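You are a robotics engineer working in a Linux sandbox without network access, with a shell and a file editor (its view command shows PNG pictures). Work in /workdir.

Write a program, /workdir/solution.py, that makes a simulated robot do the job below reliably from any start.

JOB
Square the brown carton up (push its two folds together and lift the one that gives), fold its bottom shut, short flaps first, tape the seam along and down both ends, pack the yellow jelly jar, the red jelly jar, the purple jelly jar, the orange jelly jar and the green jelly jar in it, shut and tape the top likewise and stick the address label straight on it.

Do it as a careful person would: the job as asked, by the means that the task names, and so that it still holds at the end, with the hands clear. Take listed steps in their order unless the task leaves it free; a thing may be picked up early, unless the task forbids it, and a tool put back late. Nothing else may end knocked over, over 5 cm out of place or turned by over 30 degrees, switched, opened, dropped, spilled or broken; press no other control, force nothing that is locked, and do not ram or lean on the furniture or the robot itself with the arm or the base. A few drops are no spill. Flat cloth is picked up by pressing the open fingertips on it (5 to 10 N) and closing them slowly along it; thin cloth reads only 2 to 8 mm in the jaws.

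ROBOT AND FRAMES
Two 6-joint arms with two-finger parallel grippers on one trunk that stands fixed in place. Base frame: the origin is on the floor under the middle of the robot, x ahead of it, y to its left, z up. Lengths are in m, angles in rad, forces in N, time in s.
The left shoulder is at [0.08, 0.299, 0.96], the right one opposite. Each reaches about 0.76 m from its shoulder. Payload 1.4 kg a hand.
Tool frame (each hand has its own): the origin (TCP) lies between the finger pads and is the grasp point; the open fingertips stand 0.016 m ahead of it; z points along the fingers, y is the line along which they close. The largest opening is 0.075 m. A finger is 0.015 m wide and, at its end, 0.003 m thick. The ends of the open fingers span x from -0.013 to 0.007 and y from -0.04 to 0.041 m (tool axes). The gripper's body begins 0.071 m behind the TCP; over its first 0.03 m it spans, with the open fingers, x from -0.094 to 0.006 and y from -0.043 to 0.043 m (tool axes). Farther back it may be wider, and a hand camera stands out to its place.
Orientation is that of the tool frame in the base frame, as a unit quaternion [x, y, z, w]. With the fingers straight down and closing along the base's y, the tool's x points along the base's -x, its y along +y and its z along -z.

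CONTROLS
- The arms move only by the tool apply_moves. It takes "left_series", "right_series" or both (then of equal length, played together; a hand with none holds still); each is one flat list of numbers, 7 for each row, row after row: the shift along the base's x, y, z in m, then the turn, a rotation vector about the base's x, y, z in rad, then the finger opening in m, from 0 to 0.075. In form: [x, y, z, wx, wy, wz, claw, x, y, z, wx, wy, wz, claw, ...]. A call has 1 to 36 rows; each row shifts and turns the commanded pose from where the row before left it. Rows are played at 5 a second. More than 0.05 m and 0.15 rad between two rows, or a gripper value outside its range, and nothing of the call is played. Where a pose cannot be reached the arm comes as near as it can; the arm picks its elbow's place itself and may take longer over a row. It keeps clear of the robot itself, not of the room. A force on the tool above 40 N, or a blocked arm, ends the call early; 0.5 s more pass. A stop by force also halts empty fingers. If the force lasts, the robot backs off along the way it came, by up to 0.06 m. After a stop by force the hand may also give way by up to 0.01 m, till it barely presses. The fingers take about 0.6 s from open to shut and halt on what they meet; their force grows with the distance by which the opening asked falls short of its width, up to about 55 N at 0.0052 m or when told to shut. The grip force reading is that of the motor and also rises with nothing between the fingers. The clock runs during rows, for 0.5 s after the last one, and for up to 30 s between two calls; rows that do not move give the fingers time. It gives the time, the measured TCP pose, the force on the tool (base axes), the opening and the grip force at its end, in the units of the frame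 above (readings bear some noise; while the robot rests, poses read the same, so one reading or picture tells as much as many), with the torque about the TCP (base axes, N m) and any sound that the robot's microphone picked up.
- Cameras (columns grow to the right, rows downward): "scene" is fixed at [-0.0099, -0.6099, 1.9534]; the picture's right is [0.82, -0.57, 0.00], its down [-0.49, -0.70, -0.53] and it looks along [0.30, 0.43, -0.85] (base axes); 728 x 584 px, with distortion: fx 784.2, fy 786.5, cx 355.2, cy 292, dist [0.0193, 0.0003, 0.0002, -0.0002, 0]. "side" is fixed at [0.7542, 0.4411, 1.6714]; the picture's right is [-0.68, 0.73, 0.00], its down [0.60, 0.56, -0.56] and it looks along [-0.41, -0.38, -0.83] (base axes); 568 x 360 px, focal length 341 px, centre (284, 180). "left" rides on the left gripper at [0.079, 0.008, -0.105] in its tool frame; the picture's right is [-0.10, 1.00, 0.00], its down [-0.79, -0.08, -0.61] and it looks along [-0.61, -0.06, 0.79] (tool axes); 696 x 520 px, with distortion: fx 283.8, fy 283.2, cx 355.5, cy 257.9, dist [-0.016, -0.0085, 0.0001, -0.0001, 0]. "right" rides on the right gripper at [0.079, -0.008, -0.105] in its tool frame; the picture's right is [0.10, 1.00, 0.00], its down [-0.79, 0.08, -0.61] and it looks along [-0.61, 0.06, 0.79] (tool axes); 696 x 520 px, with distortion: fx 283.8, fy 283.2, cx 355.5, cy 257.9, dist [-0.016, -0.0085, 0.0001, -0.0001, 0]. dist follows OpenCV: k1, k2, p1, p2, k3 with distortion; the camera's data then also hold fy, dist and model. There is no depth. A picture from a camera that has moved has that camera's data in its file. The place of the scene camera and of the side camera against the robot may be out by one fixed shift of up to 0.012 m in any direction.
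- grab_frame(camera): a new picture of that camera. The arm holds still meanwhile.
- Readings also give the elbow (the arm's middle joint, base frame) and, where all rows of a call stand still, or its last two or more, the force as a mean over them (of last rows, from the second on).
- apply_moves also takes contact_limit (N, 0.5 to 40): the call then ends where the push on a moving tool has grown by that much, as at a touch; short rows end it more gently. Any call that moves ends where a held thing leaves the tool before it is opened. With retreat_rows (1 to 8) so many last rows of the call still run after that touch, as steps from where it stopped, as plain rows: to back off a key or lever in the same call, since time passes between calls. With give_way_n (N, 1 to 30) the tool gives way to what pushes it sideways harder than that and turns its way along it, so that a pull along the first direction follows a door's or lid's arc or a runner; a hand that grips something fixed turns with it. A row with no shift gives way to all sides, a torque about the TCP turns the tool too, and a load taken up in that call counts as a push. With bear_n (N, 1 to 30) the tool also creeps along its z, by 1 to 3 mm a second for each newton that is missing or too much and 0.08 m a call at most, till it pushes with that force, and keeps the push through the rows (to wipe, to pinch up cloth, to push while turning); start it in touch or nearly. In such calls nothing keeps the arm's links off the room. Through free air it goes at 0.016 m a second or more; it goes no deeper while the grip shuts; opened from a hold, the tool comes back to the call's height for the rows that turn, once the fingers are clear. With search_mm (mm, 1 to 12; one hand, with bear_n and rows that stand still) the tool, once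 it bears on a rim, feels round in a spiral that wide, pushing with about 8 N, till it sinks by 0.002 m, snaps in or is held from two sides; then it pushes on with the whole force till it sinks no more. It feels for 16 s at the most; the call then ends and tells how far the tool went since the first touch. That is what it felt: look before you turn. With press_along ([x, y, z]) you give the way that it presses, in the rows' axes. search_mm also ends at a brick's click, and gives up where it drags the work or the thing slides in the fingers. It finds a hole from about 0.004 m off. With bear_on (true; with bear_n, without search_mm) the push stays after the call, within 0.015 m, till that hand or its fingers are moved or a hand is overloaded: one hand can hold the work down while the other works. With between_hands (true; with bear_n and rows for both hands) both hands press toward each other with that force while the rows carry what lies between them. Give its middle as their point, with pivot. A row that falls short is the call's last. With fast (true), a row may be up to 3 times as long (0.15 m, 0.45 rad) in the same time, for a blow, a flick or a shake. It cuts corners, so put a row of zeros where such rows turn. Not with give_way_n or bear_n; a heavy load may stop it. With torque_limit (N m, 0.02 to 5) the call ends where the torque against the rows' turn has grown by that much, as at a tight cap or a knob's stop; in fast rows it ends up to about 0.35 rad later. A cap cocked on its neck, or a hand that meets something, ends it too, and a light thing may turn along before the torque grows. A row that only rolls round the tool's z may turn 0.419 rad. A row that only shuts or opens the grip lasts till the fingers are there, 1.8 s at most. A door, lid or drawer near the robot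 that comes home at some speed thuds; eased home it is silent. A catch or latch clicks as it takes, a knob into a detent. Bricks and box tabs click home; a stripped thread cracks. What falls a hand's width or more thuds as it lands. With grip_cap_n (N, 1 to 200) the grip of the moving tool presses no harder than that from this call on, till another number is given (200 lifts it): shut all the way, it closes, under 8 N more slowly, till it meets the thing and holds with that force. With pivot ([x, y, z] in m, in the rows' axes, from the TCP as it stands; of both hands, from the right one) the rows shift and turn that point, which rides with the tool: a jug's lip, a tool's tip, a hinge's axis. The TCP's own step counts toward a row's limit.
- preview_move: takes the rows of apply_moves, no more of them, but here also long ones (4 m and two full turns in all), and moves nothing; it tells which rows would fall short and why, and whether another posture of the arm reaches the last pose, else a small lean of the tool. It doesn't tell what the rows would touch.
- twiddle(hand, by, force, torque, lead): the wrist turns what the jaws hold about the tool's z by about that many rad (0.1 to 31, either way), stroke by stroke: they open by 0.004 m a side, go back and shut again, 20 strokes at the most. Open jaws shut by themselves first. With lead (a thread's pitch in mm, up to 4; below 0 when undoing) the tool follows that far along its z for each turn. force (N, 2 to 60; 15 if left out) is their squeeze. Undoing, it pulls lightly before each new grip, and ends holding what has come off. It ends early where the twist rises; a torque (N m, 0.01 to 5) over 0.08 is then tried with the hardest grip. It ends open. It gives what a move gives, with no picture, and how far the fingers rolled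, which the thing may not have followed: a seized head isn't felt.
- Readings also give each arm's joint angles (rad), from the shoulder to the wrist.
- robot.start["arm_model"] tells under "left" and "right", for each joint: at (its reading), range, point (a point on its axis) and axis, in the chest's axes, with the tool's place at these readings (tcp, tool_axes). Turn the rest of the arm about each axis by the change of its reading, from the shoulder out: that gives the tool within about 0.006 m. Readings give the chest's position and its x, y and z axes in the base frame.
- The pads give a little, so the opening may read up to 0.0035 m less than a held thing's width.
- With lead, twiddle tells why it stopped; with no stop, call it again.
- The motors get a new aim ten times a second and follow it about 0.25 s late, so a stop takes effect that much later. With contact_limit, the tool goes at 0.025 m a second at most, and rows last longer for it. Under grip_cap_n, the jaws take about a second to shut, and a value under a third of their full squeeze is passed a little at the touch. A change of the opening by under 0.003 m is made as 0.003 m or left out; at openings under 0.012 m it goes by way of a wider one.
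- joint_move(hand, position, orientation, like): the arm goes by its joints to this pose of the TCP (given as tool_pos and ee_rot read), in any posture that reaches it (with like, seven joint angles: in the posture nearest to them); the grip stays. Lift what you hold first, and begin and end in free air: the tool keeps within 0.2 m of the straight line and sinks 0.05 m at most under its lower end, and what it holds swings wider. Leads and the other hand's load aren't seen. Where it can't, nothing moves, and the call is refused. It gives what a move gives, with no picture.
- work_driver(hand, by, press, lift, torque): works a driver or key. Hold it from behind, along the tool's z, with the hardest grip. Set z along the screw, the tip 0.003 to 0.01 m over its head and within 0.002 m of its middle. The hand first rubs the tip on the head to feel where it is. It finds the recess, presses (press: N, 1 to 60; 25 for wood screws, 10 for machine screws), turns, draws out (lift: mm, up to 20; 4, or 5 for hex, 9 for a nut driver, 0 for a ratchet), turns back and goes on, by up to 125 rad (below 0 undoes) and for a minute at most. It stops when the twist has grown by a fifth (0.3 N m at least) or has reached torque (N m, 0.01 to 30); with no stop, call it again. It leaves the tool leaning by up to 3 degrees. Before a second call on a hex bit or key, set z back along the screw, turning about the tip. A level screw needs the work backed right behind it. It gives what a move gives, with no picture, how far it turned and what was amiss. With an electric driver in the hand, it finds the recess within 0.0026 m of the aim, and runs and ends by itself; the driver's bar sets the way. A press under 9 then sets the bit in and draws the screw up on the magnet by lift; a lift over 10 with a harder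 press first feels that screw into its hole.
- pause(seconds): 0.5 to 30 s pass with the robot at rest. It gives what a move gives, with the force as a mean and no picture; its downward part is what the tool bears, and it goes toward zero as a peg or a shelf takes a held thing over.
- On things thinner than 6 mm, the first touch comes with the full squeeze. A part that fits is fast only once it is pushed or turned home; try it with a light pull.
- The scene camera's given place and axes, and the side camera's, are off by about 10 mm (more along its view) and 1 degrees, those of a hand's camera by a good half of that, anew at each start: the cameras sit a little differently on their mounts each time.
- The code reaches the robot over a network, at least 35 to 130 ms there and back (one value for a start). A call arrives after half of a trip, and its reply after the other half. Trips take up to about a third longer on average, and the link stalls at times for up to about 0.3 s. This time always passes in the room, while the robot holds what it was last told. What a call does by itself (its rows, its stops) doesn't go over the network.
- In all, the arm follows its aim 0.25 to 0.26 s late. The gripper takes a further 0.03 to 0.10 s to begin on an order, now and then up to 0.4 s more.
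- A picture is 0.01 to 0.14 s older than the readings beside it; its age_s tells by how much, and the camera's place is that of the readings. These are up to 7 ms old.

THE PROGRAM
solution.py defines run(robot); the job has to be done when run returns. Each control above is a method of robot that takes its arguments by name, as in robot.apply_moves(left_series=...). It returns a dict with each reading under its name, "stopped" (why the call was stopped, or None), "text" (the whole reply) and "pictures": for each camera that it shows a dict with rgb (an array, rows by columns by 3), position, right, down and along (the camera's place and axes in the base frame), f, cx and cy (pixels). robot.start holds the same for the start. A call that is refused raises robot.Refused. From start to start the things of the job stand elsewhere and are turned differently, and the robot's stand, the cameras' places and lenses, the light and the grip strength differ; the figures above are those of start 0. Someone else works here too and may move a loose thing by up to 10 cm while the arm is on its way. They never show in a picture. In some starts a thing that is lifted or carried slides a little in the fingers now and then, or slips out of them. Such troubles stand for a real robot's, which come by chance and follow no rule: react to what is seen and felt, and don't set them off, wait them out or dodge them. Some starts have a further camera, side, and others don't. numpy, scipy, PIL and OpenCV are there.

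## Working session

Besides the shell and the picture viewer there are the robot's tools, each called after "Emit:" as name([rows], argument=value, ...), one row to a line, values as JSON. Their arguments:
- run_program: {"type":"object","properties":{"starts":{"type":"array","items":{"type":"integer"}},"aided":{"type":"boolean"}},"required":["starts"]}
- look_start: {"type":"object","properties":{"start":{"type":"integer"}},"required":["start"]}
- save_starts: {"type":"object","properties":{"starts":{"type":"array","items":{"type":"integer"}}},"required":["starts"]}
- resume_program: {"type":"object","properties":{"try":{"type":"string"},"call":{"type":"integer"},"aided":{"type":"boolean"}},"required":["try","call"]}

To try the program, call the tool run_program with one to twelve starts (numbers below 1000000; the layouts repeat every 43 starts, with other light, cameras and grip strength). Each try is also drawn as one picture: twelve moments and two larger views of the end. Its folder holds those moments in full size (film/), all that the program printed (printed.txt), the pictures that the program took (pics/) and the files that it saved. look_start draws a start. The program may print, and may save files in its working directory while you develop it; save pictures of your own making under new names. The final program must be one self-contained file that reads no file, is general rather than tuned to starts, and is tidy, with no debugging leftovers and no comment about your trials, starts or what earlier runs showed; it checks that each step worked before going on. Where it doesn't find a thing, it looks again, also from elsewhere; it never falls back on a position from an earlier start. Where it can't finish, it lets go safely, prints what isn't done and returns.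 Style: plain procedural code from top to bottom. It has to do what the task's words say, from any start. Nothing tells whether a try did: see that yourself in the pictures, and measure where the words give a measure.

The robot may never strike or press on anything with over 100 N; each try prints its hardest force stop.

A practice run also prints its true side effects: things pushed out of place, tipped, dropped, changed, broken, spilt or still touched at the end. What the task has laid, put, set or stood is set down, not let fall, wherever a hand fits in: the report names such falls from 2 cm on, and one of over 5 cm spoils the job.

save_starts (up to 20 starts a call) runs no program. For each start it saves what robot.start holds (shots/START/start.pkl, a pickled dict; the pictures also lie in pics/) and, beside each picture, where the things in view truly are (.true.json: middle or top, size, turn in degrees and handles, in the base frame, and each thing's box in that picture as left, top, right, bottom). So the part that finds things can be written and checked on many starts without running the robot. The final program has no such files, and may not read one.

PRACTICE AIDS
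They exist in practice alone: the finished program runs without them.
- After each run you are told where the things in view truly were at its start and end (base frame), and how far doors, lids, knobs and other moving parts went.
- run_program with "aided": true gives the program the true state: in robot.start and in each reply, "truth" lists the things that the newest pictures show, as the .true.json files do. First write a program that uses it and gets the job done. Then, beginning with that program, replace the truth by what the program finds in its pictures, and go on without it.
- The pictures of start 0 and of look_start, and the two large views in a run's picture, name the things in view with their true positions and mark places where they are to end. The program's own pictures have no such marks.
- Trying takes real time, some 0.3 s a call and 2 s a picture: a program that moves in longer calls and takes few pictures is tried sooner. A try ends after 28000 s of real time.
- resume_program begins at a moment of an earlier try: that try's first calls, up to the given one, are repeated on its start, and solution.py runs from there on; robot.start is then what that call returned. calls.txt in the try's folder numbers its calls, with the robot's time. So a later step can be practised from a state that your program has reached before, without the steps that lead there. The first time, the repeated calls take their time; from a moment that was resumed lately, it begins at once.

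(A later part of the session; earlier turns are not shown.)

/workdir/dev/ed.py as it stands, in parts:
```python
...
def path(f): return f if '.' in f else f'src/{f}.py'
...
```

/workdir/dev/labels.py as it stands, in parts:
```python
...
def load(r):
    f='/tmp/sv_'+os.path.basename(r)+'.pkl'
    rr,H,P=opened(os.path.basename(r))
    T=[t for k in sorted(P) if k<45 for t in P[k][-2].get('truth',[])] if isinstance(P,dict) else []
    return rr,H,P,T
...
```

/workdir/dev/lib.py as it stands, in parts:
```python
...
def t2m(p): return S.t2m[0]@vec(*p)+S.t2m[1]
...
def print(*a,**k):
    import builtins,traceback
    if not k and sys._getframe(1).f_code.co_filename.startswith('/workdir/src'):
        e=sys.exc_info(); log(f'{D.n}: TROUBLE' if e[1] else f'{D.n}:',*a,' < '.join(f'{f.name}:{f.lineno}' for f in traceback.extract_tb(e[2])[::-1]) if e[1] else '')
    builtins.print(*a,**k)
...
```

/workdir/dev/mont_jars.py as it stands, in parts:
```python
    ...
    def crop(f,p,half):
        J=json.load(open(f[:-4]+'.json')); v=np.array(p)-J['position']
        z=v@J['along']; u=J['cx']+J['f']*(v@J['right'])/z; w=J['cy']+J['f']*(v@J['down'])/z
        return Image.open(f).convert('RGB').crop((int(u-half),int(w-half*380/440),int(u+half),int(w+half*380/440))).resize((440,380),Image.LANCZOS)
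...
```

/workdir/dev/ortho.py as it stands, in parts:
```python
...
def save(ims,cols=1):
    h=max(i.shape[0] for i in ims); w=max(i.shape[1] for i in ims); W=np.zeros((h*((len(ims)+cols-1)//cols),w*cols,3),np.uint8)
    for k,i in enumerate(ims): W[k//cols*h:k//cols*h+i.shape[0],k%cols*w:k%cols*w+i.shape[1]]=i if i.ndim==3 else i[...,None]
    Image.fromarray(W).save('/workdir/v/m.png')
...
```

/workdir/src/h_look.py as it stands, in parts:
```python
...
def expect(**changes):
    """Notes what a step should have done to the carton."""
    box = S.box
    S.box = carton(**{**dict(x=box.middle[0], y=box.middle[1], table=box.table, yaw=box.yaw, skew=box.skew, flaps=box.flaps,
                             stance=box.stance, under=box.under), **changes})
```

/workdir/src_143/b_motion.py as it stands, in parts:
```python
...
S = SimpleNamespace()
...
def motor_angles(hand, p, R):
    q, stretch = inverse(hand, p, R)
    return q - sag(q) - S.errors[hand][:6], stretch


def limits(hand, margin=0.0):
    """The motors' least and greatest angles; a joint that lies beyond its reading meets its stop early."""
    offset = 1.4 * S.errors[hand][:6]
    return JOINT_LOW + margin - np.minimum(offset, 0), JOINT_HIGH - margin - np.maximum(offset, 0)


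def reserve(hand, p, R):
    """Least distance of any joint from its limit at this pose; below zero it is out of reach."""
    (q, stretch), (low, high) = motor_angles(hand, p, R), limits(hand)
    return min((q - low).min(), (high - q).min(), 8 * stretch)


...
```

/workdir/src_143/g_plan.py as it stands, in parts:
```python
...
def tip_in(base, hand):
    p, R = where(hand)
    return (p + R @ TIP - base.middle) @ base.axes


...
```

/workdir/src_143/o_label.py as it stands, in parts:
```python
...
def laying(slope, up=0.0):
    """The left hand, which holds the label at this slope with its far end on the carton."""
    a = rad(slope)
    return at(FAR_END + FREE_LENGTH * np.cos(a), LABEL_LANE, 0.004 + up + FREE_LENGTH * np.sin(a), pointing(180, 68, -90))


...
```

View /workdir/v/m.png

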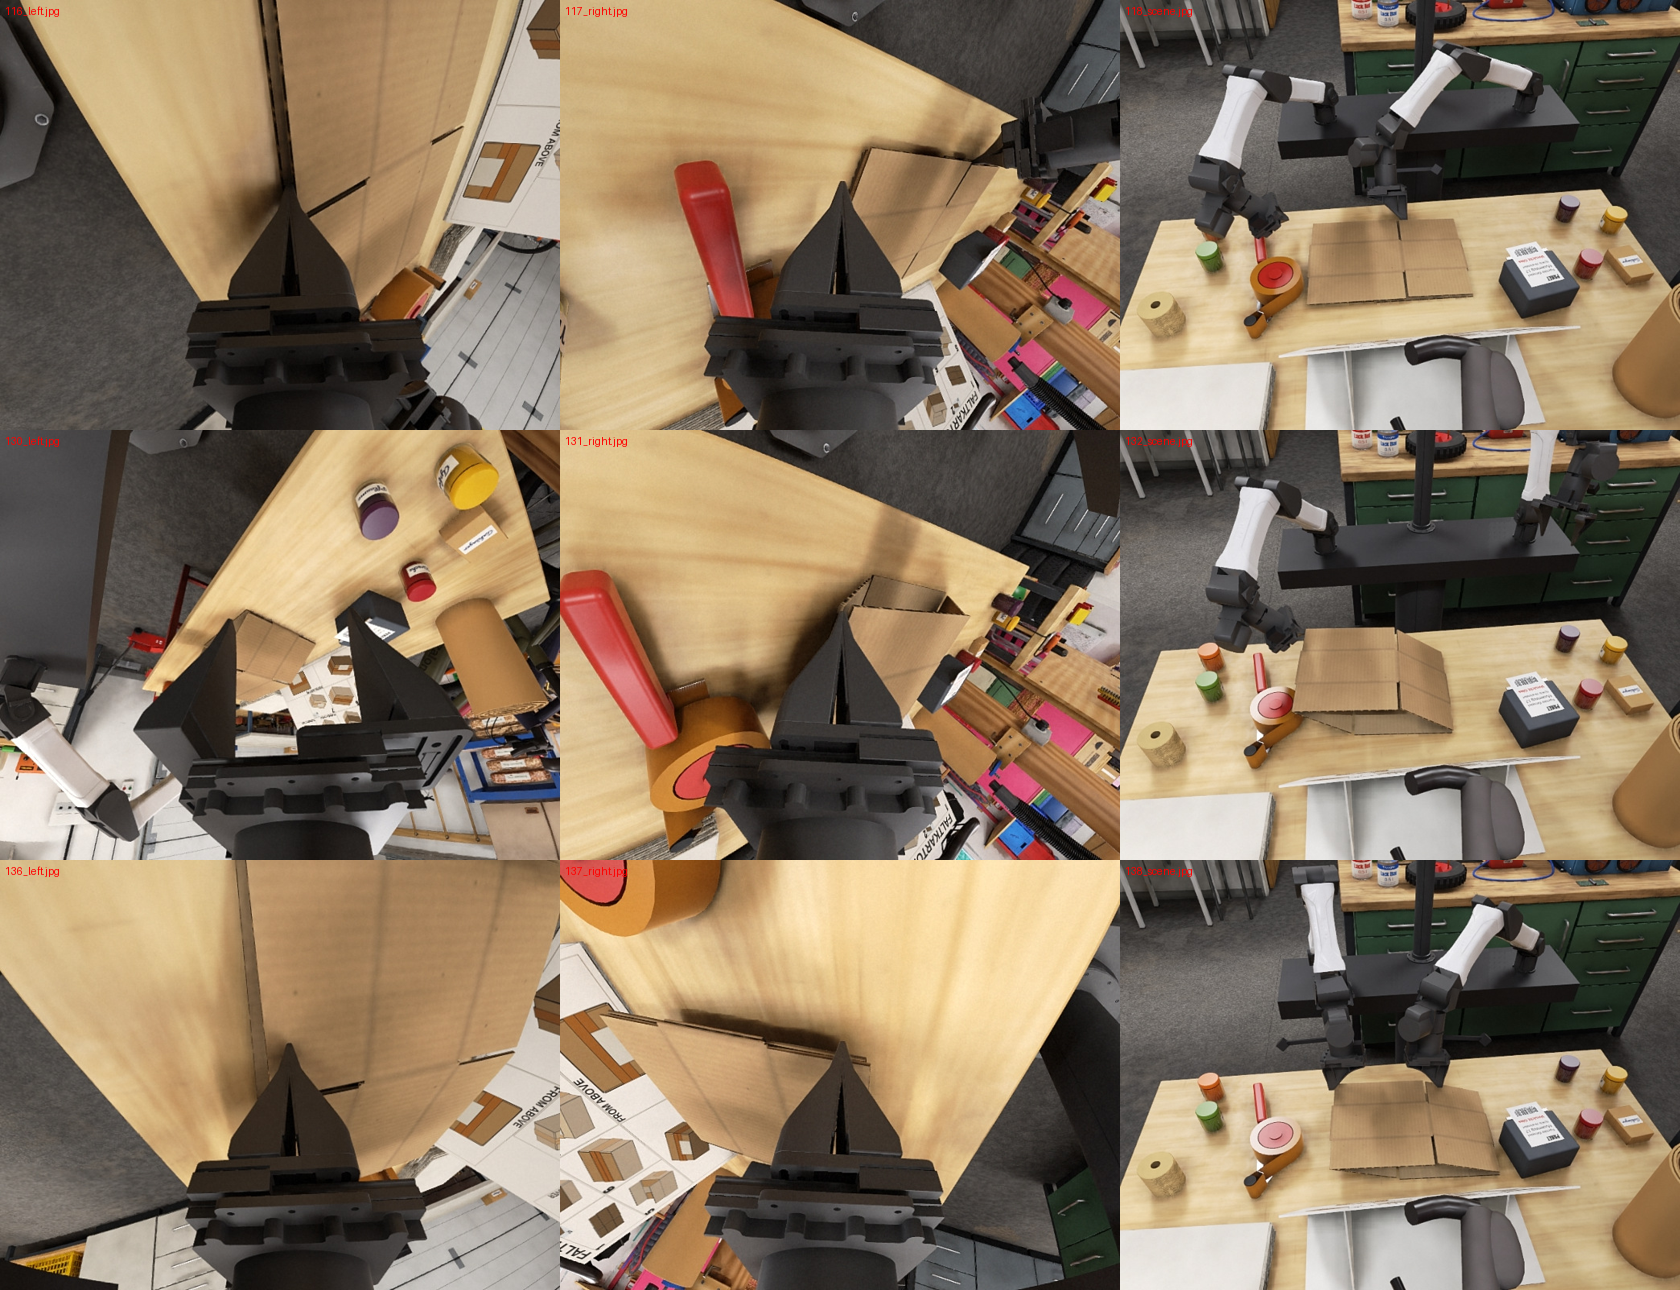

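```bash
cd /workdir; cat > dev/t1.py <<'E'
import sys; sys.path.insert(0,'/workdir/dev')
from lib import *
f=open('runs/144_start431/replies.pkl','rb')
try:
    while 1:
        n,cmd,r,who=pickle.load(f)
        if 118<=n<=130:
            c=[t for t in r.get('truth',[]) if t['name']=='brown carton']
            print(n,who,'L',np.round(r['left_tool_pos'],3),np.round(r['left_ft_force']),'R',np.round(r['right_tool_pos'],3),np.round(r['right_ft_force']),c and (c[0]['centre'],c[0]['yaw']),[ (t['name'][13:],t['now']) for t in r.get('truth',[]) if 'now' in t and 'wall' in t['name']])
except EOFError: pass
E
python3 dev/t1.py; grep -n "def follow_carton" -A32 src/f_find.py; grep -n "def spare" -A14 src/g_plan.py; grep -n "def reserve" -A14 src/*.py; grep -n "def choose" -A16 src/g_plan.py; cat src/k_carry.py | head -130; sed -n 9,32p src/o_label.py
```

```text
119 open_carton L [ 0.388 -0.126  0.762] [-3. -3. 16.] R [ 0.408 -0.372  0.76 ] [ 3. -2.  0.] ([0.533, -0.093, 0.742], -92.0) [('left wall', 2.0), ('back wall', 178.0)]
120 settle L [ 0.388 -0.126  0.762] [-2. -1. 16.] R [ 0.407 -0.37   0.759] [-1.  0.  1.] ([0.533, -0.093, 0.742], -92.0) [('left wall', 2.0), ('back wall', 178.0)]
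121 open_carton L [ 0.388 -0.126  0.762] [-2. -2. 16.] R [ 0.406 -0.357  0.755] [ 1. -2. -1.] ([0.533, -0.093, 0.742], -92.0) [('left wall', 2.0), ('back wall', 178.0)]
122 open_carton L [ 0.388 -0.127  0.762] [-3.  5. 18.] R [ 0.405 -0.356  0.757] [-5. -4.  1.] ([0.533, -0.093, 0.742], -92.0) [('left wall', 2.6), ('back wall', 177.4)]
123 open_carton L [ 0.388 -0.127  0.762] [-4.  4. 17.] R [ 0.407 -0.32   0.849] [ 0. -7.  3.] ([0.533, -0.093, 0.742], -92.0) [('left wall', 39.6), ('back wall', 140.4)]
124 open_carton L [ 0.388 -0.127  0.762] [-4.  2. 18.] R [ 0.414 -0.15   0.893] [-4. -2.  0.] ([0.533, -0.093, 0.742], -92.0) [('back wall', 69.2), ('left wall', 110.8)]
125 open_carton L [ 0.39  -0.141  0.764] [-2. -1. 14.] R [ 0.404 -0.352  0.846] [-5.  8. -4.] ([0.535, -0.109, 0.752], -92.0) [('left wall', 33.2), ('back wall', 146.8)]
126 ease L [ 0.395 -0.126  0.769] [ 0. -1.  0.] R [ 0.403 -0.364  0.847] [-1.  2. -2.] ([0.538, -0.133, 0.742], -95.0) [('left wall', 36.7), ('back wall', 143.3)]
127 open_carton L [ 0.348 -0.122  0.816] [ 2. -5. -1.] R [ 0.403 -0.365  0.846] [-2.  2. -1.] ([0.539, -0.134, 0.742], -95.0) [('back wall', 143.3), ('left wall', 36.7)]
128 travel L [0.298 0.277 1.012] [ 2. -1.  1.] R [ 0.403 -0.365  0.846] [-2.  1. -1.] ([0.539, -0.135, 0.742], -95.0) [('back wall', 143.3)]
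217:def follow_carton(views, box, place, yaw, skew, flaps):
218-    """The carton that the pictures show near the expected one, given how far each of its measures may be off."""
219-    spread = vec(place, place, 0.0015 if box.stance == LYING else 0.0002, yaw, skew, *np.broadcast_to(flaps, 4)) + 1e-4
220-    rough = [shrunk(v, 3) if v["hand"] in HANDS else v for v in views]
221-
222-    def worth(x, pictures, tolerance):
223-        return agreement(pictures, carton_outline(remade(box, x)), tolerance) - 0.002 * (((x - numbers(box)) / spread) ** 2).sum()
224-
225-    def fit(x, pictures, scales):
226-        return fit_edges(pictures, lambda v: carton_outline(remade(box, v)), x, np.minimum(spread, [0.01, 0.01, 1, 3, 4, 5, 5, 5, 5]), scales)[0]
227-
228-    def with_best_flaps(x, pictures):
229-        for k in 5 + np.flatnonzero(spread[5:] > 2):
230-            trials = [np.r_[x[:k], a, x[k + 1:]] for a in numbers(box)[k] + np.arange(-2.5 * spread[k], 2.5 * spread[k], 3) if -20 < a < 109]
231-            x = max([x] + trials, key=lambda t: worth(t, pictures, 1.5))
232-        return x
233-
234-    starts = numbers(box) + spread * np.random.default_rng(0).normal(size=(int(20 + 6000 * place), 9)) * vec(1, 1, 0, 1, 1, 0, 0, 0, 0)
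235-    starts = sorted([numbers(box), *starts], key=lambda x: -worth(x, rough, 4))[:8]
236-    starts = sorted((fit(x, rough, (4, 3, 2, 1.5)) for x in starts), key=lambda x: -worth(x, rough, 1.5))[:3]
237-    fits = [fit(fit(with_best_flaps(x, rough), rough, (2, 1.5)), views, (3, 2, 1.5, 1.2)) for x in starts]
238-    x = max(fits, key=lambda t: worth(t, views, 1.5))
239-    return remade(box, x), agreement(views, carton_outline(remade(box, x)))
46:def spare(hand, waypoints, boxes=(), others=balls(), back=0.0):
47-    """How well the arm fits at these poses, and on the way in from that far back: 1 is amply, below 0 not at all."""
48-    least = min(min(reserve(hand, *w[:2]) for w in waypoints) / 0.12, 1)
49-    if least < 0:
50-        return least - 10
51-    group = np.array([pose_balls(hand, w) for w in [*waypoints, backed(waypoints[0], back)]])
52-    room = gaps(group, [*boxes, *ROBOT_BOXES, slab(S.table - 0.005), slab(S.table + 0.3, BACK + 0.03)], others)
53-    return min(least, (room / np.minimum(0.4 * group[..., 3], 0.01)).min())
54-
55-
56-def choose(options, worth, enough=0.8):
57-    """The first option that is good enough, or else the best one, with its worth."""
58-    best = (None, -np.inf)
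59-    for option in options:
60-        value = worth(option)
src/b_motion.py:83:def reserve(hand, p, R):
src/b_motion.py-84-    """Least distance of any joint from its limit at this pose; below zero it is out of reach."""
src/b_motion.py-85-    (q, stretch), (low, high) = motor_angles(hand, p, R), limits(hand)
src/b_motion.py-86-    return min((q - low).min(), (high - q).min(), 8 * stretch)
src/b_motion.py-87-
src/b_motion.py-88-
src/b_motion.py-89-def reachable(hand, waypoint):
src/b_motion.py-90-    """The waypoint, turned about the fingertips or the held thing as far as the joints' limits need it."""
src/b_motion.py-91-    p, R, *rest = waypoint
src/b_motion.py-92-    if reserve(hand, p, R) > 0.03:
src/b_motion.py-93-        return waypoint
src/b_motion.py-94-    spot = S.grip[hand].p if S.grip[hand] else TIP
src/b_motion.py-95-    low, high = limits(hand, 0.04)
src/b_motion.py-96-    low[2] = STRETCHED
src/b_motion.py-97-
56:def choose(options, worth, enough=0.8):
57-    """The first option that is good enough, or else the best one, with its worth."""
58-    best = (None, -np.inf)
59-    for option in options:
60-        value = worth(option)
61-        if value > best[1]:
62-            best = (option, value)
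63-        if value >= enough:
64-            break
65-    return best


# ---------------------------------------------------------------- carrying things

GUN_NOSE = balls((-0.035, 0.02, 0, 0.028), (0, 0, 0.015, 0.013), (0, 0, -0.015, 0.013), (-0.005, 0.045, 0, 0.026))
GUN_BALLS = np.vstack([GUN_NOSE, balls(*[(x, 0.0335, 0, 0.017) for x in (-0.275, -0.25, -0.225, -0.2, -0.175)]),
                       np.c_[circle(ROLL, 0.028, 6)[0], [0.028] * 6]])
BODIES = {GUN: (GUN_BALLS, 3.7, vec(-0.114, 0.044, 0)), LABEL: (balls(), 0.0, 0 * EZ),
          **{name: (balls((0, 0, 0.024, 0.025), (0, 0, 0.042, 0.025)), 1.2, 0.03 * EZ) for name in JARS},
          **{FALLEN[name]: (balls((-0.009, 0, 0, 0.025), (0.009, 0, 0, 0.025)), 1.2, 0 * EZ) for name in JARS}}


def hold(hand, name, p, R):
    """Notes how a thing lies in the hand."""
    place, axes = where(hand)
    S.grip[hand] = grip = SimpleNamespace(name=name, p=(p - place) @ axes, R=axes.T @ R)
    shape, weight, middle = BODIES[name]
    S.held[hand], S.load[hand] = placed(shape, grip.p, grip.R), (weight, grip.p + grip.R @ middle)
    S.things.pop(name, None)


def unhold(hand):
    S.grip[hand], S.held[hand], S.load[hand] = None, balls(), NO_LOAD


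def held_pose(hand):
    p, R = where(hand)
    return p + R @ S.grip[hand].p, R @ S.grip[hand].R


def bring(hand, p, R, push=0 * EZ):
    """The waypoint that puts the held thing at this pose, where it pushes with its origin."""
    axes = R @ S.grip[hand].R.T
    place = p - axes @ S.grip[hand].p
    return place, axes, S.aim[hand][2], np.r_[push, np.cross(p - place - axes @ TIP, push)]


def called(name):
    return name + " jar" * (name not in (GUN, LABEL))


def seek(name):
    """Looks for a thing all over the table, and rights it if it has fallen over."""
    forms = [name, *([FALLEN[name]] if name in JARS else ON_EDGE if name == GUN and S.gun_place else [])]
    for _ in range(3):
        for form in forms:
            S.things.pop(form, None)
        views = look_around()
        found = {form: find_thing(views, form) for form in forms}
        form = max(forms, key=lambda f: found[f].score if found[f] else 0)
        if not found[form]:
            break
        S.things[form] = found[form]
        if form in ON_EDGE:
            lay_gun_flat(form)
        elif form != name:
            right_jar(name)
        if name in S.things:
            return
    raise Trouble(f"the {called(name)} is not to be seen")


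def moved_things():
    """Brings the places of the things up to date from the last pictures, where those clearly show one elsewhere; names these."""
    moved = []
    for name, old in [(name, S.things[name]) for name in (GUN, *JARS, LABEL) if name in S.things]:
        score, p, _ = fit_thing(S.views, name, old.p, yaw_of(old.R))
        if score < 0.5 or np.linalg.norm(p - old.p) > 0.015:
            found = find_thing(S.views, name, old)
            if found and found.score > max(0.65, score) and 0.015 < np.linalg.norm(found.boxes[0][0] - old.boxes[0][0]) < 0.16:
                S.things[name] = found
                moved.append(called(name))
    return moved


def check_things():
    moved = moved_things()
    if moved:
        raise Trouble(f"the {moved[0]} has been moved")


def see_thing(name, hand):
    """Looks at a thing from close by; tells if it is where it was thought to be."""
    old = S.things.pop(name)
    found = find_thing([look(hand), look(SCENE)], name, old)
    if not found:
        seek(name)
        return False
    S.things[name] = found
    note("thing", name, herr(name, found.p, found.R))
    return np.linalg.norm(found.p - old.p) + 0.15 * np.linalg.norm(rotvec(found.R @ old.R.T)) < 0.015


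def has_moved(name, hand):
    old, views = S.things[name].p, [look(hand), look(SCENE)]
    score, p, _ = fit_thing(views, name, old, 0)
    note("close", name, round(score, 2), round(lid_bonus(views, name, p), 2), (p - old) * 1000)
    return score + max(lid_bonus(views, name, p), 0) < 0.4 or np.linalg.norm((p - old)[:2]) > 0.01


def approach(hand, name, grip_on, back):
    """Brings the open hand before a thing, which may have been moved meanwhile, and gives the pose for gripping it."""
    if name not in S.things:
        seek(name)
    for _ in range(4):
        travel(hand, backed(grip_on(S.things[name]), back))
        if see_thing(name, hand):
            S.taken_from[name], goal = S.things[name], grip_on(S.things[name])
            if np.linalg.norm(rotvec(goal[1] @ S.aim[hand][1].T)) > 0.25:
                travel(hand, backed(goal, back))
            return goal
    raise Trouble(f"the {called(name)} does not keep its place")


def close(hand):
    move(hand, *[pose(hand, claw=0.0)] * 3)


def set_down(hand, p, R, claw):
    """Lowers the held thing till it stands, and opens the hand."""
    move(hand, bring(hand, p + 0.012 * EZ, R), speed=0.08)
    settle(hand, within=0.002, most=4)
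    move(hand, bring(hand, p - 0.002 * EZ, R), speed=0.03)
    note("down", miss(hand)[:3] * 1000, force(hand), herr(S.grip[hand].name, *held_pose(hand)))
    S.things[S.grip[hand].name] = thing(S.grip[hand].name, p, R)
    unhold(hand)
    move(hand, *[S.aim[hand]] * 2, *[pose(hand, claw=claw)] * 3)
def turn_for_label():
    """Pushes the near wall by its left end, so that the carton turns till the left hand can lay the label along it."""
    see_carton(0.005, 2)
    for _ in range(3):
        pivot = S.box.middle + 0.085 * S.box.axes[:, 0]
        if S.box.yaw > LABEL_YAW + 9:
            middle = pivot + rot_z(rad(LABEL_YAW - S.box.yaw)) @ (S.box.middle - pivot)
            push_carton(LEFT, vec(-0.085, -HALF_WIDTH - CARD, -0.03), EY, ACROSS_FLAT, 0.0, middle, LABEL_YAW)


def make_room_for_label():
    """Pushes the carton to the right while the left hand would meet it on taking the label."""
    for _ in range(3):
        room = gaps(pose_balls(LEFT, label_grip(S.things[LABEL])), S.box.boxes).min()
        if room < 0.008:
            note("room", room)
            middle = S.box.middle + min(0.022 - room, 0.04) * S.box.axes[:, 1]
            push_carton(LEFT, vec(-0.01, -HALF_WIDTH - CARD, -0.04), EY, pointing(90, 30), 0.06, middle, S.box.yaw)


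def still_on_feeder(label):
    return agreement([look(camera) for camera in CAMERAS], outline_at(label.p, label.R, [LABEL_EDGES], [FEEDER]), 3) > 0.5
```

```bash
cd /workdir; cat > dev/t2.py <<'E'
import sys; sys.path.insert(0,'/workdir/dev')
from lib import *
import os; os.chdir('/tmp')
f=open('/workdir/runs/144_start2007/hist.pkl','rb'); H={}
try:
    while 1: k,v=pickle.load(f); H[k]=v
except EOFError: pass
vars(S).update(pickle.loads(H[905])); b=S.box
print(b.middle,b.yaw)
for x in (0.47,0.5,0.53):
  for y in (-0.04,-0.07,-0.1,-0.12,-0.14,-0.17):
    o=[]
    for yaw in (-157,-161,-166,-170,-175,-180):
        S.box=b; expect(x=x,y=y,yaw=yaw)
        ws=[laying(34,0.03),laying(34),laying(6)]
        r=[reserve(LEFT,*w[:2]) for w in ws]; w=ws[int(np.argmin(r))]
        q,st=motor_angles(LEFT,*w[:2]); lo,hi=limits(LEFT); m=np.minimum(q-lo,hi-q)
        o.append(f'{min(r):.2f}j{m.argmin() if m.min()<8*st else "S"}')
    print(x,y,*o)
E
python3 dev/t2.py; grep -n "def push_carton" -A42 src/*.py | cut -d- -f3- | cut -c1-200;  grep -n "def push_to_the_left" -A16 src/*.py | cut -d- -f3-; grep -n "def push_away" -A16 src/*.py | cut -d- -f3-; grep -n "STEP 10" -A30 runs/144_start2007/log.txt | grep -v LAB | cut -c1-150
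```

```text
[ 0.491 -0.142  0.837] -160.98956423971438
0.47 -0.04 0.34j4 0.36j4 0.39j4 0.44j4 0.50j4 0.58j4
0.47 -0.07 0.15jS 0.35j4 0.38j4 0.42j4 0.48j4 0.55j4
0.47 -0.1 -0.10jS 0.11jS 0.35jS 0.40j4 0.46j4 0.53j4
0.47 -0.12 -0.26jS -0.06jS 0.19jS 0.37jS 0.45j4 0.52j4
0.47 -0.14 -0.43jS -0.22jS 0.03jS 0.21jS 0.42jS 0.50j4
0.47 -0.17 -0.67jS -0.47jS -0.21jS -0.02jS 0.19jS 0.38jS
0.5 -0.04 0.34jS 0.38j4 0.42j4 0.47j4 0.54j4 0.63j4
0.5 -0.07 0.10jS 0.30jS 0.41j4 0.45j4 0.52j4 0.60j4
0.5 -0.1 -0.14jS 0.06jS 0.29jS 0.43j4 0.50j4 0.57j4
0.5 -0.12 -0.30jS -0.10jS 0.14jS 0.31jS 0.48j4 0.56j4
0.5 -0.14 -0.46jS -0.26jS -0.02jS 0.16jS 0.35jS 0.53jS
0.5 -0.17 -0.70jS -0.50jS -0.25jS -0.08jS 0.13jS 0.31jS
0.53 -0.04 0.27jS 0.40j4 0.46j4 0.51j4 0.59j4 0.67j4
0.53 -0.07 0.04jS 0.23jS 0.44j4 0.49j4 0.56j4 0.64j4
0.53 -0.1 -0.19jS -0.00jS 0.22jS 0.37jS 0.54j4 0.61j4
0.53 -0.12 -0.35jS -0.16jS 0.07jS 0.23jS 0.41jS 0.57jS
0.53 -0.14 -0.51jS -0.31jS -0.08jS 0.08jS 0.27jS 0.43jS
0.53 -0.17 -0.75jS -0.55jS -0.31jS -0.14jS 0.05jS 0.22jS
src/l_tape.py:238:def push_carton(hand, place, inward, R, claw, middle, yaw):
    """The fingertips push the shut carton at a place on a wall, and keep to it on the way to the new pose."""
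    def pusher(share, off, up=0.0, press=0):
        base = frame(*blend(start, (middle, rot_z(rad(yaw))), share))
        return on(base, place - (0.004 + off) * inward + up * EZ, R, claw, press * inward)

    start = S.box.middle, S.box.axes
    travel(hand, pusher(0, 0.02, 0.04))
    move(hand, pusher(0, 0.012), pusher(0, 0), *[pusher(share, 0, 0, 2) for share in np.linspace(0.15, 1, 6)], speed=0.04)
    move(hand, pusher(1, 0.015), pusher(1, 0.02, 0.08), speed=0.08)
    expect(x=middle[0], y=middle[1], yaw=yaw)
    rest(hand)
    see_carton(0.012, 6)


def push_back(hand, place, inward, R, slack):
    """Pushes the carton straight toward the working place if it lies more than slack short of it."""
    way = S.box.axes @ inward
    short = (WORKING_PLACES[0][:2] - S.box.middle[:2]) @ way[:2]
    if short > slack and S.box.stance == STANDING and S.box.yaw > -135:
        note("back", hand, short)
        push_carton(hand, place, inward, R, 0.06, S.box.middle + (short - 0.01) * way, S.box.yaw)


def push_away():
    push_back(LEFT, vec(0, -HALF_WIDTH - CARD, -0.055), EY, pointing(90, 40), 0.025)


def push_to_the_left():
    push_back(RIGHT, vec(HALF_LENGTH + CARD, 0, -0.04), -EX, STEADYING, 0.04)


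def make_room():
    """Pushes the carton to the right if the feeder leaves the gun no room at its left end."""
    for _ in range(2):
        if room_for(placed(GUN_NOSE, *gun_on_seam(LEFT, 0.15, -LEG))) < 0.01 and S.box.middle[1] > -0.05:
            note("room")
            rest(RIGHT)
            push_carton(LEFT, vec(-HALF_LENGTH - CARD, -0.055, -0.018), EX, ACROSS_FLAT, 0.0, S.box.middle + (0.005, -0.055, 0), S.box.yaw)


def tape_right_half():
    """The left hand holds the flaps down meanwhile."""
src/l_tape.py:266:def push_to_the_left():
    push_back(RIGHT, vec(HALF_LENGTH + CARD, 0, -0.04), -EX, STEADYING, 0.04)


def make_room():
    """Pushes the carton to the right if the feeder leaves the gun no room at its left end."""
    for _ in range(2):
        if room_for(placed(GUN_NOSE, *gun_on_seam(LEFT, 0.15, -LEG))) < 0.01 and S.box.middle[1] > -0.05:
            note("room")
            rest(RIGHT)
            push_carton(LEFT, vec(-HALF_LENGTH - CARD, -0.055, -0.018), EX, ACROSS_FLAT, 0.0, S.box.middle + (0.005, -0.055, 0), S.box.yaw)


def tape_right_half():
    """The left hand holds the flaps down meanwhile."""
    take_gun()
    for closer in (0, 0.004):
src/l_tape.py:262:def push_away():
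    push_back(LEFT, vec(0, -HALF_WIDTH - CARD, -0.055), EY, pointing(90, 40), 0.025)


def push_to_the_left():
    push_back(RIGHT, vec(HALF_LENGTH + CARD, 0, -0.04), -EX, STEADYING, 0.04)


def make_room():
    """Pushes the carton to the right if the feeder leaves the gun no room at its left end."""
    for _ in range(2):
        if room_for(placed(GUN_NOSE, *gun_on_seam(LEFT, 0.15, -LEG))) < 0.01 and S.box.middle[1] > -0.05:
            note("room")
            rest(RIGHT)
            push_carton(LEFT, vec(-HALF_LENGTH - CARD, -0.055, -0.018), EX, ACROSS_FLAT, 0.0, S.box.middle + (0.005, -0.055, 0), S.box.yaw)


221:848: STEP 10 sticking the label on 1223 1835
222-852: see 0.60 (0.403,-0.006) t0 y-113 s91 [90 90 90 90] | err[-1 -3 4] y0.1 s-1 t90 bb90 bt90 ft90 lb90 lt90 rt90 rw88
223-860: see 0.60 (0.466,-0.071) t-0 y-156 s91 [90 90 90 90] | err[3 0 3] y1.3 s-1 t90 bb90 bt90 fb90 ft90 lt90 rt90 rw88
224-868: see 0.59 (0.472,-0.083) t-0 y-163 s91 [90 90 90 90] | err[2 0 3] y1.2 s-1 t90 bb90 bt90 fb90 ft90 lt90 rt90 rw88
225-868: room -0.012228814188281152
226-876: see 0.62 (0.483,-0.120) t-0 y-162 s91 [90 90 90 90] | err[2 0 3] y1.1 s-1 t90 bb90 bt90 fb90 ft90 lt90 rt90 rw88
227-876: room 0.0020989082980322066
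228-884: see 0.62 (0.491,-0.142) t-0 y-161 s91 [90 90 90 90] | err[3 -1 3] y1.3 s-1 t90 bb90 bt90 fb90 ft90 lt90 rt90 rw88
230-889: address label 1.03 0.78
231-889: thing address label [0 0 1]
237-908: see 0.55 (0.490,-0.144) t-0 y-161 s91 [90 90 90 90] | err[4 1 3] y1.1 s-1 t90 bb90 bt90 ft90 lt90 rt90 rw88
239-913: wiper 1 [([0.478, -0.113, 0.855], -75.0, 8)]
242-935: see 0.64 (0.491,-0.142) t-0 y-161 s91 [90 90 90 90] | err[2 0 3] y1.5 s-1 t90 bb90 bt90 fb90 ft90 lt90 rt90 rw88
243-935: label [{'name': 'address label', 'centre': [0.476, -0.114, 0.848], 'size': [0.076, 0.114, 0.0], 'yaw': -76.0, 'tilt': 6, 'foot_top_z': [0.845
245-935: ALL DONE
246-end 935 1352
```

```bash
cd /workdir; python3 - <<'E'
from PIL import Image, ImageDraw
import glob,os
num=lambda f:int(os.path.basename(f).split('_')[0])
M=Image.new('RGB',(640*3,360*2))
for i,s in enumerate((445,435,442,447,438,444)):
    f=sorted(glob.glob(f'runs/144_start{s}/my/*_left.jpg'),key=num)[-2]
    t=Image.open(f).crop((100,0,520,236)).rotate(180).resize((640,360),Image.LANCZOS); ImageDraw.Draw(t).text((5,5),f'{s} '+os.path.basename(f),fill=(255,0,0)); M.paste(t,((i%3)*640,(i//3)*360))
M.save('v/m.png')
E
grep -h ": label \[" runs/144*/log.txt | cut -c30-200; grep -h "label \[" runs/13[789]*/log.txt runs/142*/log.txt 2>/dev/null| grep foot | sed 's/.*yaw/yaw/' | cut -c1-100
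```

```text
 label', 'centre': [0.476, -0.114, 0.848], 'size': [0.076, 0.114, 0.0], 'yaw': -76.0, 'tilt': 6, 'foot_top_z': [0.845, 0.851]}] [-161.0]
 label', 'centre': [0.489, -0.044, 0.845], 'size': [0.076, 0.114, 0.0], 'yaw': -71.0, 'tilt': 0, 'foot_top_z': [0.845, 0.845]}] [-160.0]
 label', 'centre': [0.473, -0.001, 0.846], 'size': [0.076, 0.114, 0.0], 'yaw': -68.0, 'tilt': 0, 'foot_top_z': [0.845, 0.847]}] [-156.0]
 label', 'centre': [0.483, -0.011, 0.845], 'size': [0.076, 0.114, 0.0], 'yaw': -68.0, 'tilt': 0, 'foot_top_z': [0.845, 0.846]}] [-157.0]
s label', 'centre': [0.489, -0.027, 0.845], 'size': [0.076, 0.114, 0.0], 'yaw': -69.0, 'tilt': 0, 'foot_top_z': [0.845, 0.846]}] [-157.0]
 label', 'centre': [0.488, -0.035, 0.845], 'size': [0.076, 0.114, 0.0], 'yaw': -71.0, 'tilt': 0, 'foot_top_z': [0.845, 0.845]}] [-161.0]
 label', 'centre': [0.493, -0.038, 0.845], 'size': [0.076, 0.114, 0.0], 'yaw': -69.0, 'tilt': 0, 'foot_top_z': [0.845, 0.846]}] [-158.0]
 label', 'centre': [0.478, -0.002, 0.846], 'size': [0.076, 0.114, 0.0], 'yaw': -67.0, 'tilt': 0, 'foot_top_z': [0.845, 0.847]}] [-157.0]
 label', 'centre': [0.487, -0.015, 0.845], 'size': [0.076, 0.114, 0.0], 'yaw': -76.0, 'tilt': 0, 'foot_top_z': [0.845, 0.846]}] [-164.0]
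 label', 'centre': [0.482, -0.012, 0.847], 'size': [0.076, 0.114, 0.0], 'yaw': -68.0, 'tilt': 4, 'foot_top_z': [0.845, 0.849]}] [-157.0]
 label', 'centre': [0.46, -0.021, 0.845], 'size': [0.076, 0.114, 0.0], 'yaw': -71.0, 'tilt': 0, 'foot_top_z': [0.845, 0.846]}] [-161.0]
yaw': -68.0, 'tilt': 0, 'foot_top_z': [0.845, 0.846]}] [-158.0]
yaw': -72.0, 'tilt': 0, 'foot_top_z': [0.845, 0.847]}] [-161.0]
yaw': -73.0, 'tilt': 0, 'foot_top_z': [0.845, 0.847]}] [-163.0]
yaw': -74.0, 'tilt': 0, 'foot_top_z': [0.845, 0.847]}] [-163.0]
yaw': -75.0, 'tilt': 0, 'foot_top_z': [0.845, 0.847]}] [-164.0]
yaw': -69.0, 'tilt': 0, 'foot_top_z': [0.845, 0.846]}] [-159.0]
yaw': -73.0, 'tilt': 0, 'foot_top_z': [0.845, 0.846]}] [-162.0]
yaw': -72.0, 'tilt': 0, 'foot_top_z': [0.845, 0.846]}] [-161.0]
yaw': -68.0, 'tilt': 0, 'foot_top_z': [0.845, 0.846]}] [-158.0]
yaw': -72.0, 'tilt': 0, 'foot_top_z': [0.845, 0.847]}] [-160.0]
yaw': -70.0, 'tilt': 0, 'foot_top_z': [0.845, 0.848]}] [-159.0]
yaw': -73.0, 'tilt': 0, 'foot_top_z': [0.845, 0.847]}] [-163.0]
yaw': -69.0, 'tilt': 0, 'foot_top_z': [0.845, 0.846]}] [-159.0]
yaw': -73.0, 'tilt': 0, 'foot_top_z': [0.845, 0.846]}] [-162.0]
yaw': -69.0, 'tilt': 0, 'foot_top_z': [0.845, 0.846]}] [-159.0]
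yaw': -74.0, 'tilt': 0, 'foot_top_z': [0.845, 0.846]}] [-162.0]
yaw': -74.0, 'tilt': 0, 'foot_top_z': [0.845, 0.846]}] [-164.0]
yaw': -71.0, 'tilt': 0, 'foot_top_z': [0.845, 0.846]}] [-159.0]
yaw': -68.0, 'tilt': 0, 'foot_top_z': [0.845, 0.847]}] [-158.0]
yaw': -68.0, 'tilt': 0, 'foot_top_z': [0.845, 0.847]}] [-158.0]
yaw': -69.0, 'tilt': 0, 'foot_top_z': [0.845, 0.847]}] [-160.0]
yaw': -70.0, 'tilt': 0, 'foot_top_z': [0.845, 0.846]}] [-160.0]
yaw': -69.0, 'tilt': 0, 'foot_top_z': [0.845, 0.847]}] [-158.0]
yaw': -70.0, 'tilt': 0, 'foot_top_z': [0.845, 0.846]}] [-160.0]
yaw': -70.0, 'tilt': 0, 'foot_top_z': [0.845, 0.846]}] [-159.0]
yaw': -73.0, 'tilt': 0, 'foot_top_z': [0.845, 0.847]}] [-161.0]
yaw': -71.0, 'tilt': 0, 'foot_top_z': [0.845, 0.845]}] [-160.0]
yaw': -68.0, 'tilt': 0, 'foot_top_z': [0.845, 0.846]}] [-158.0]
yaw': -69.0, 'tilt': 0, 'foot_top_z': [0.845, 0.846]}] [-157.0]
yaw': -74.0, 'tilt': 0, 'foot_top_z': [0.845, 0.846]}] [-164.0]
yaw': -71.0, 'tilt': 0, 'foot_top_z': [0.845, 0.845]}] [-162.0]
yaw': -66.0, 'tilt': 0, 'foot_top_z': [0.845, 0.846]}] [-156.0]
yaw': -69.0, 'tilt': 0, 'foot_top_z': [0.845, 0.845]}] [-159.0]
yaw': -73.0, 'tilt': 0, 'foot_top_z': [0.845, 0.846]}] [-163.0]
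yaw': -70.0, 'tilt': 0, 'foot_top_z': [0.845, 0.845]}] [-159.0]
yaw': -77.0, 'tilt': 0, 'foot_top_z': [0.845, 0.847]}] [-166.0]
yaw': -75.0, 'tilt': 0, 'foot_top_z': [0.845, 0.846]}] [-165.0]
yaw': -74.0, 'tilt': 0, 'foot_top_z': [0.845, 0.846]}] [-164.0]
yaw': -70.0, 'tilt': 0, 'foot_top_z': [0.845, 0.846]}] [-159.0]
yaw': -70.0, 'tilt': 0, 'foot_top_z': [0.845, 0.846]}] [-159.0]
yaw': -66.0, 'tilt': 0, 'foot_top_z': [0.845, 0.846]}] [-155.0]
```

View /workdir/v/m.png

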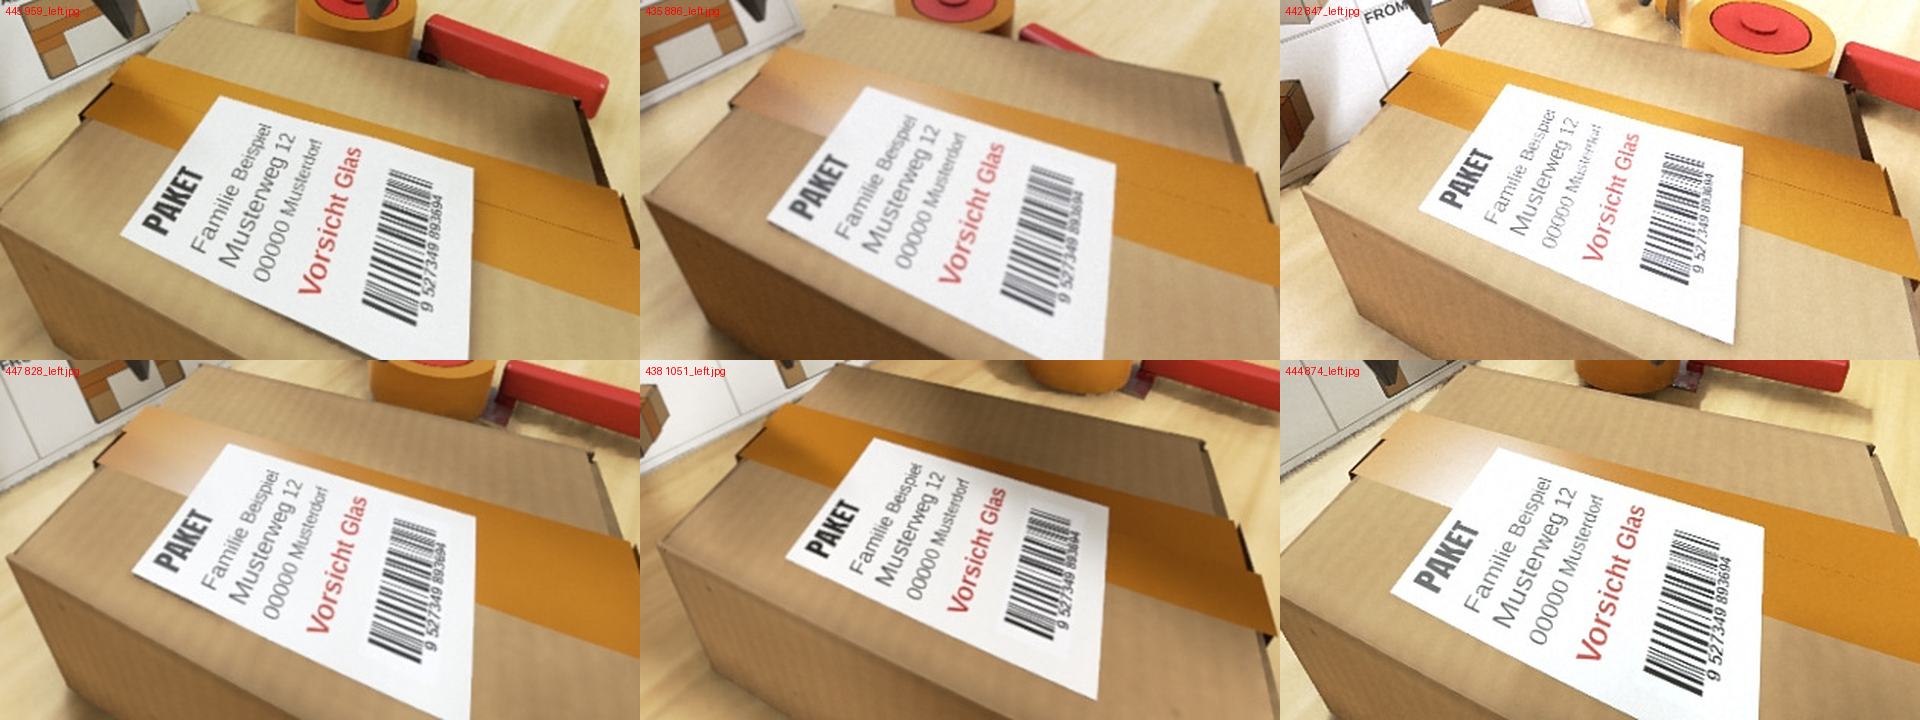

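```bash
cd /workdir; cat > dev/t1.py <<'E'
import sys; sys.path.insert(0,'/workdir/dev')
from lib import *
def load(fn):
    f=open(fn,'rb'); o=[]
    try:
        while 1: o.append(pickle.load(f))
    except EOFError: return o
for s in sys.argv[1:]:
    d=glob.glob(f'runs/{s}')[0]; H=dict(load(d+'/hist.pkl')); print(s)
    P=load(d+'/replies.pkl'); k=[i for i,p in enumerate(P) if p[3].startswith('wipe_label')][0]
    for n,cmd,r,who in [p for p in P[:k] if p[3].startswith('press_label')][-1:]+P[k-1:k+3]:
        vars(S).update(pickle.loads(H[n])); S.reply=r
        l=[t for t in r.get('truth',[]) if t['name']=='address label' and 'tilt' in t]
        c=(t2m(l[0]['centre'])-S.box.middle)@S.box.axes if l else 0*EZ
        print(' ',n,who,'tip',(tip_in(S.box,RIGHT)*1000).round(),'F',(np.array(r['right_ft_force'])@S.box.axes).round(),'label',(c*1000).round(),l and (l[0]['tilt'],l[0]['foot_top_z']))
E
python3 dev/t1.py 144_start445 144_start2007 144_start433 144_start435 144_start442; grep -n "def lift_off" -A8 src/*.py | cut -d- -f3-; grep -n "^def move_both" -A40 src/b_motion.py | cut -d- -f2-; grep -n "^def settle" -A22 src/b_motion.py | cut -d- -f2-
```

```text
144_start445
  948 press_label tip [-25. -25.   6.] F [-0. -1.  8.] label [ -0. -26.  10.] (4, [0.845, 0.863])
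  952 travel tip [-25. -26.   6.] F [-3. -0.  8.] label [  1. -26.   3.] (4, [0.845, 0.849])
  953 wipe_label tip [ 34. -24.   9.] F [-5. -1.  5.] label [  3. -26.   3.] (4, [0.845, 0.849])
  954 ease tip [ 40. -25.   9.] F [-2.  0.  1.] label [  3. -26.   3.] (4, [0.845, 0.849])
  955 lift_off tip [ 50. -25.  60.] F [ 1.  0. -2.] label [  3. -26.   3.] (4, [0.845, 0.849])
144_start2007
  919 press_label tip [-24. -27.   5.] F [-0. -1.  8.] label [  1. -21.   9.] (8, [0.845, 0.865])
  923 travel tip [-23. -26.   5.] F [-2. -0.  8.] label [  2. -22.   2.] (6, [0.845, 0.851])
  924 wipe_label tip [ 33. -27.   8.] F [-6.  0.  4.] label [  3. -21.   2.] (6, [0.845, 0.851])
  925 ease tip [ 42. -27.   8.] F [ 1. -1. -0.] label [  3. -21.   2.] (6, [0.845, 0.851])
  926 lift_off tip [ 51. -28.  62.] F [-0. -0. -1.] label [  3. -21.   2.] (6, [0.845, 0.851])
144_start433
  850 press_label tip [-25. -24.   4.] F [-6.  0.  8.] label [  1. -25.  10.] (10, [0.845, 0.865])
  854 travel tip [-24. -24.   3.] F [-4. -0.  8.] label [  3. -26.   2.] (5, [0.845, 0.849])
  855 wipe_label tip [ 36. -23.   5.] F [-5.  1.  1.] label [  4. -26.   0.] (0, [0.845, 0.845])
  856 ease tip [ 46. -26.   5.] F [-6.  1. -0.] label [  4. -26.   0.] (0, [0.845, 0.845])
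  857 lift_off tip [ 53. -26.  61.] F [ 0. -0. -1.] label [  4. -26.   0.] (0, [0.845, 0.845])
144_start435
  875 press_label tip [-18. -23.   3.] F [-0. -0.  7.] label [  7. -27.   9.] (4, [0.845, 0.861])
  879 travel tip [-17. -25.   3.] F [-2. -0.  8.] label [  8. -27.   2.] (4, [0.845, 0.848])
  880 wipe_label tip [ 37. -23.   5.] F [-4. -1.  3.] label [  8. -26.   2.] (0, [0.845, 0.847])
  881 ease tip [ 44. -23.   5.] F [ 1.  1. -1.] label [  8. -26.   2.] (0, [0.845, 0.847])
  882 lift_off tip [ 50. -23.  62.] F [ 0. -0. -2.] label [  8. -26.   2.] (0, [0.845, 0.847])
144_start442
  836 press_label tip [-26. -27.   5.] F [-6. -1. 10.] label [ -0. -28.   8.] (0, [0.845, 0.86])
  840 travel tip [-26. -27.   4.] F [-5.  1.  9.] label [  1. -28.   2.] (0, [0.845, 0.848])
  841 wipe_label tip [ 31. -25.   7.] F [-5. -0.  5.] label [  2. -28.   2.] (0, [0.845, 0.848])
  842 ease tip [ 40. -25.   7.] F [-1. -1.  0.] label [  2. -28.   2.] (0, [0.845, 0.847])
  843 lift_off tip [ 51. -24.  62.] F [ 2.  0. -1.] label [  2. -28.   2.] (0, [0.845, 0.847])
src/l_tape.py:233:def lift_off(hand, by=0.06):
    ease(hand)
    shift(hand, by * EZ, speed=0.08)


def push_carton(hand, place, inward, R, claw, middle, yaw):
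    """The fingertips push the shut carton at a place on a wall, and keep to it on the way to the new pose."""
    def pusher(share, off, up=0.0, press=0):
        base = frame(*blend(start, (middle, rot_z(rad(yaw))), share))
214:def move_both(paths, speed=0.2):
    play(rows_along(paths, speed))


def together(*steps, speed):
    move_both({h: [step[h] for step in steps] for h in HANDS}, speed)


def move(hand, *path, speed=0.2):
    move_both({hand: path}, speed)


def push_with(hand, push):
    move(hand, pose(hand, push=push))


def shift(hand, by, claw=None, speed=0.2):
    move(hand, pose(hand, S.aim[hand][0] + by, claw=claw), speed=speed)


def miss(hand, in_depth=False):
    """By how much the fingertips and the hand's turn fall short of their aim; along its push only if in_depth."""
    (p, R), (goal, axes, _, push) = where(hand), S.aim[hand]
    short = goal - p + (axes - R) @ TIP
    if push[:3].any() and not in_depth:
        short -= unit(push[:3]) * (short @ unit(push[:3]))
    return np.r_[short, rotvec(axes @ R.T)]


def off_aim(hand, in_depth=False):
    return np.linalg.norm(miss(hand, in_depth) * (1, 1, 1, 0.1, 0.1, 0.1))


def settle(*hands, within=0.0015, most=6, in_depth=False):
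    """Nudges the motors, with up to most newtons, until friction and load no longer keep the hands off their aims."""
    for _ in range(5):
        off = [h for h in hands if off_aim(h, in_depth) > within]
        if not off:
            return
        for h in off:
            J = jacobian(h, S.joints[h])
247:def settle(*hands, within=0.0015, most=6, in_depth=False):
    """Nudges the motors, with up to most newtons, until friction and load no longer keep the hands off their aims."""
    for _ in range(5):
        off = [h for h in hands if off_aim(h, in_depth) > within]
        if not off:
            return
        for h in off:
            J = jacobian(h, S.joints[h])
            trim = S.trim[h] + 0.8 * np.linalg.solve(J.T @ J + 1e-5 * np.eye(6), J.T @ miss(h, in_depth))
            S.trim[h] = trim / max(1, np.max(abs(trim * STIFFNESS) / (most * LEVERS)))
        move_both({h: [S.aim[h]] * 2 for h in off})


def ease(*hands):
    """The hands stay, but push no more."""
    for hand in hands:
        S.trim[hand] = np.zeros(6)
    move_both({h: [pose(h, push=NO_PUSH)] * 2 for h in hands})


def look(camera, picture=None):
    """A picture with what is needed to place it."""
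    view = dict(picture or call("grab_frame", camera=camera)["pictures"][camera], hand=camera)
```

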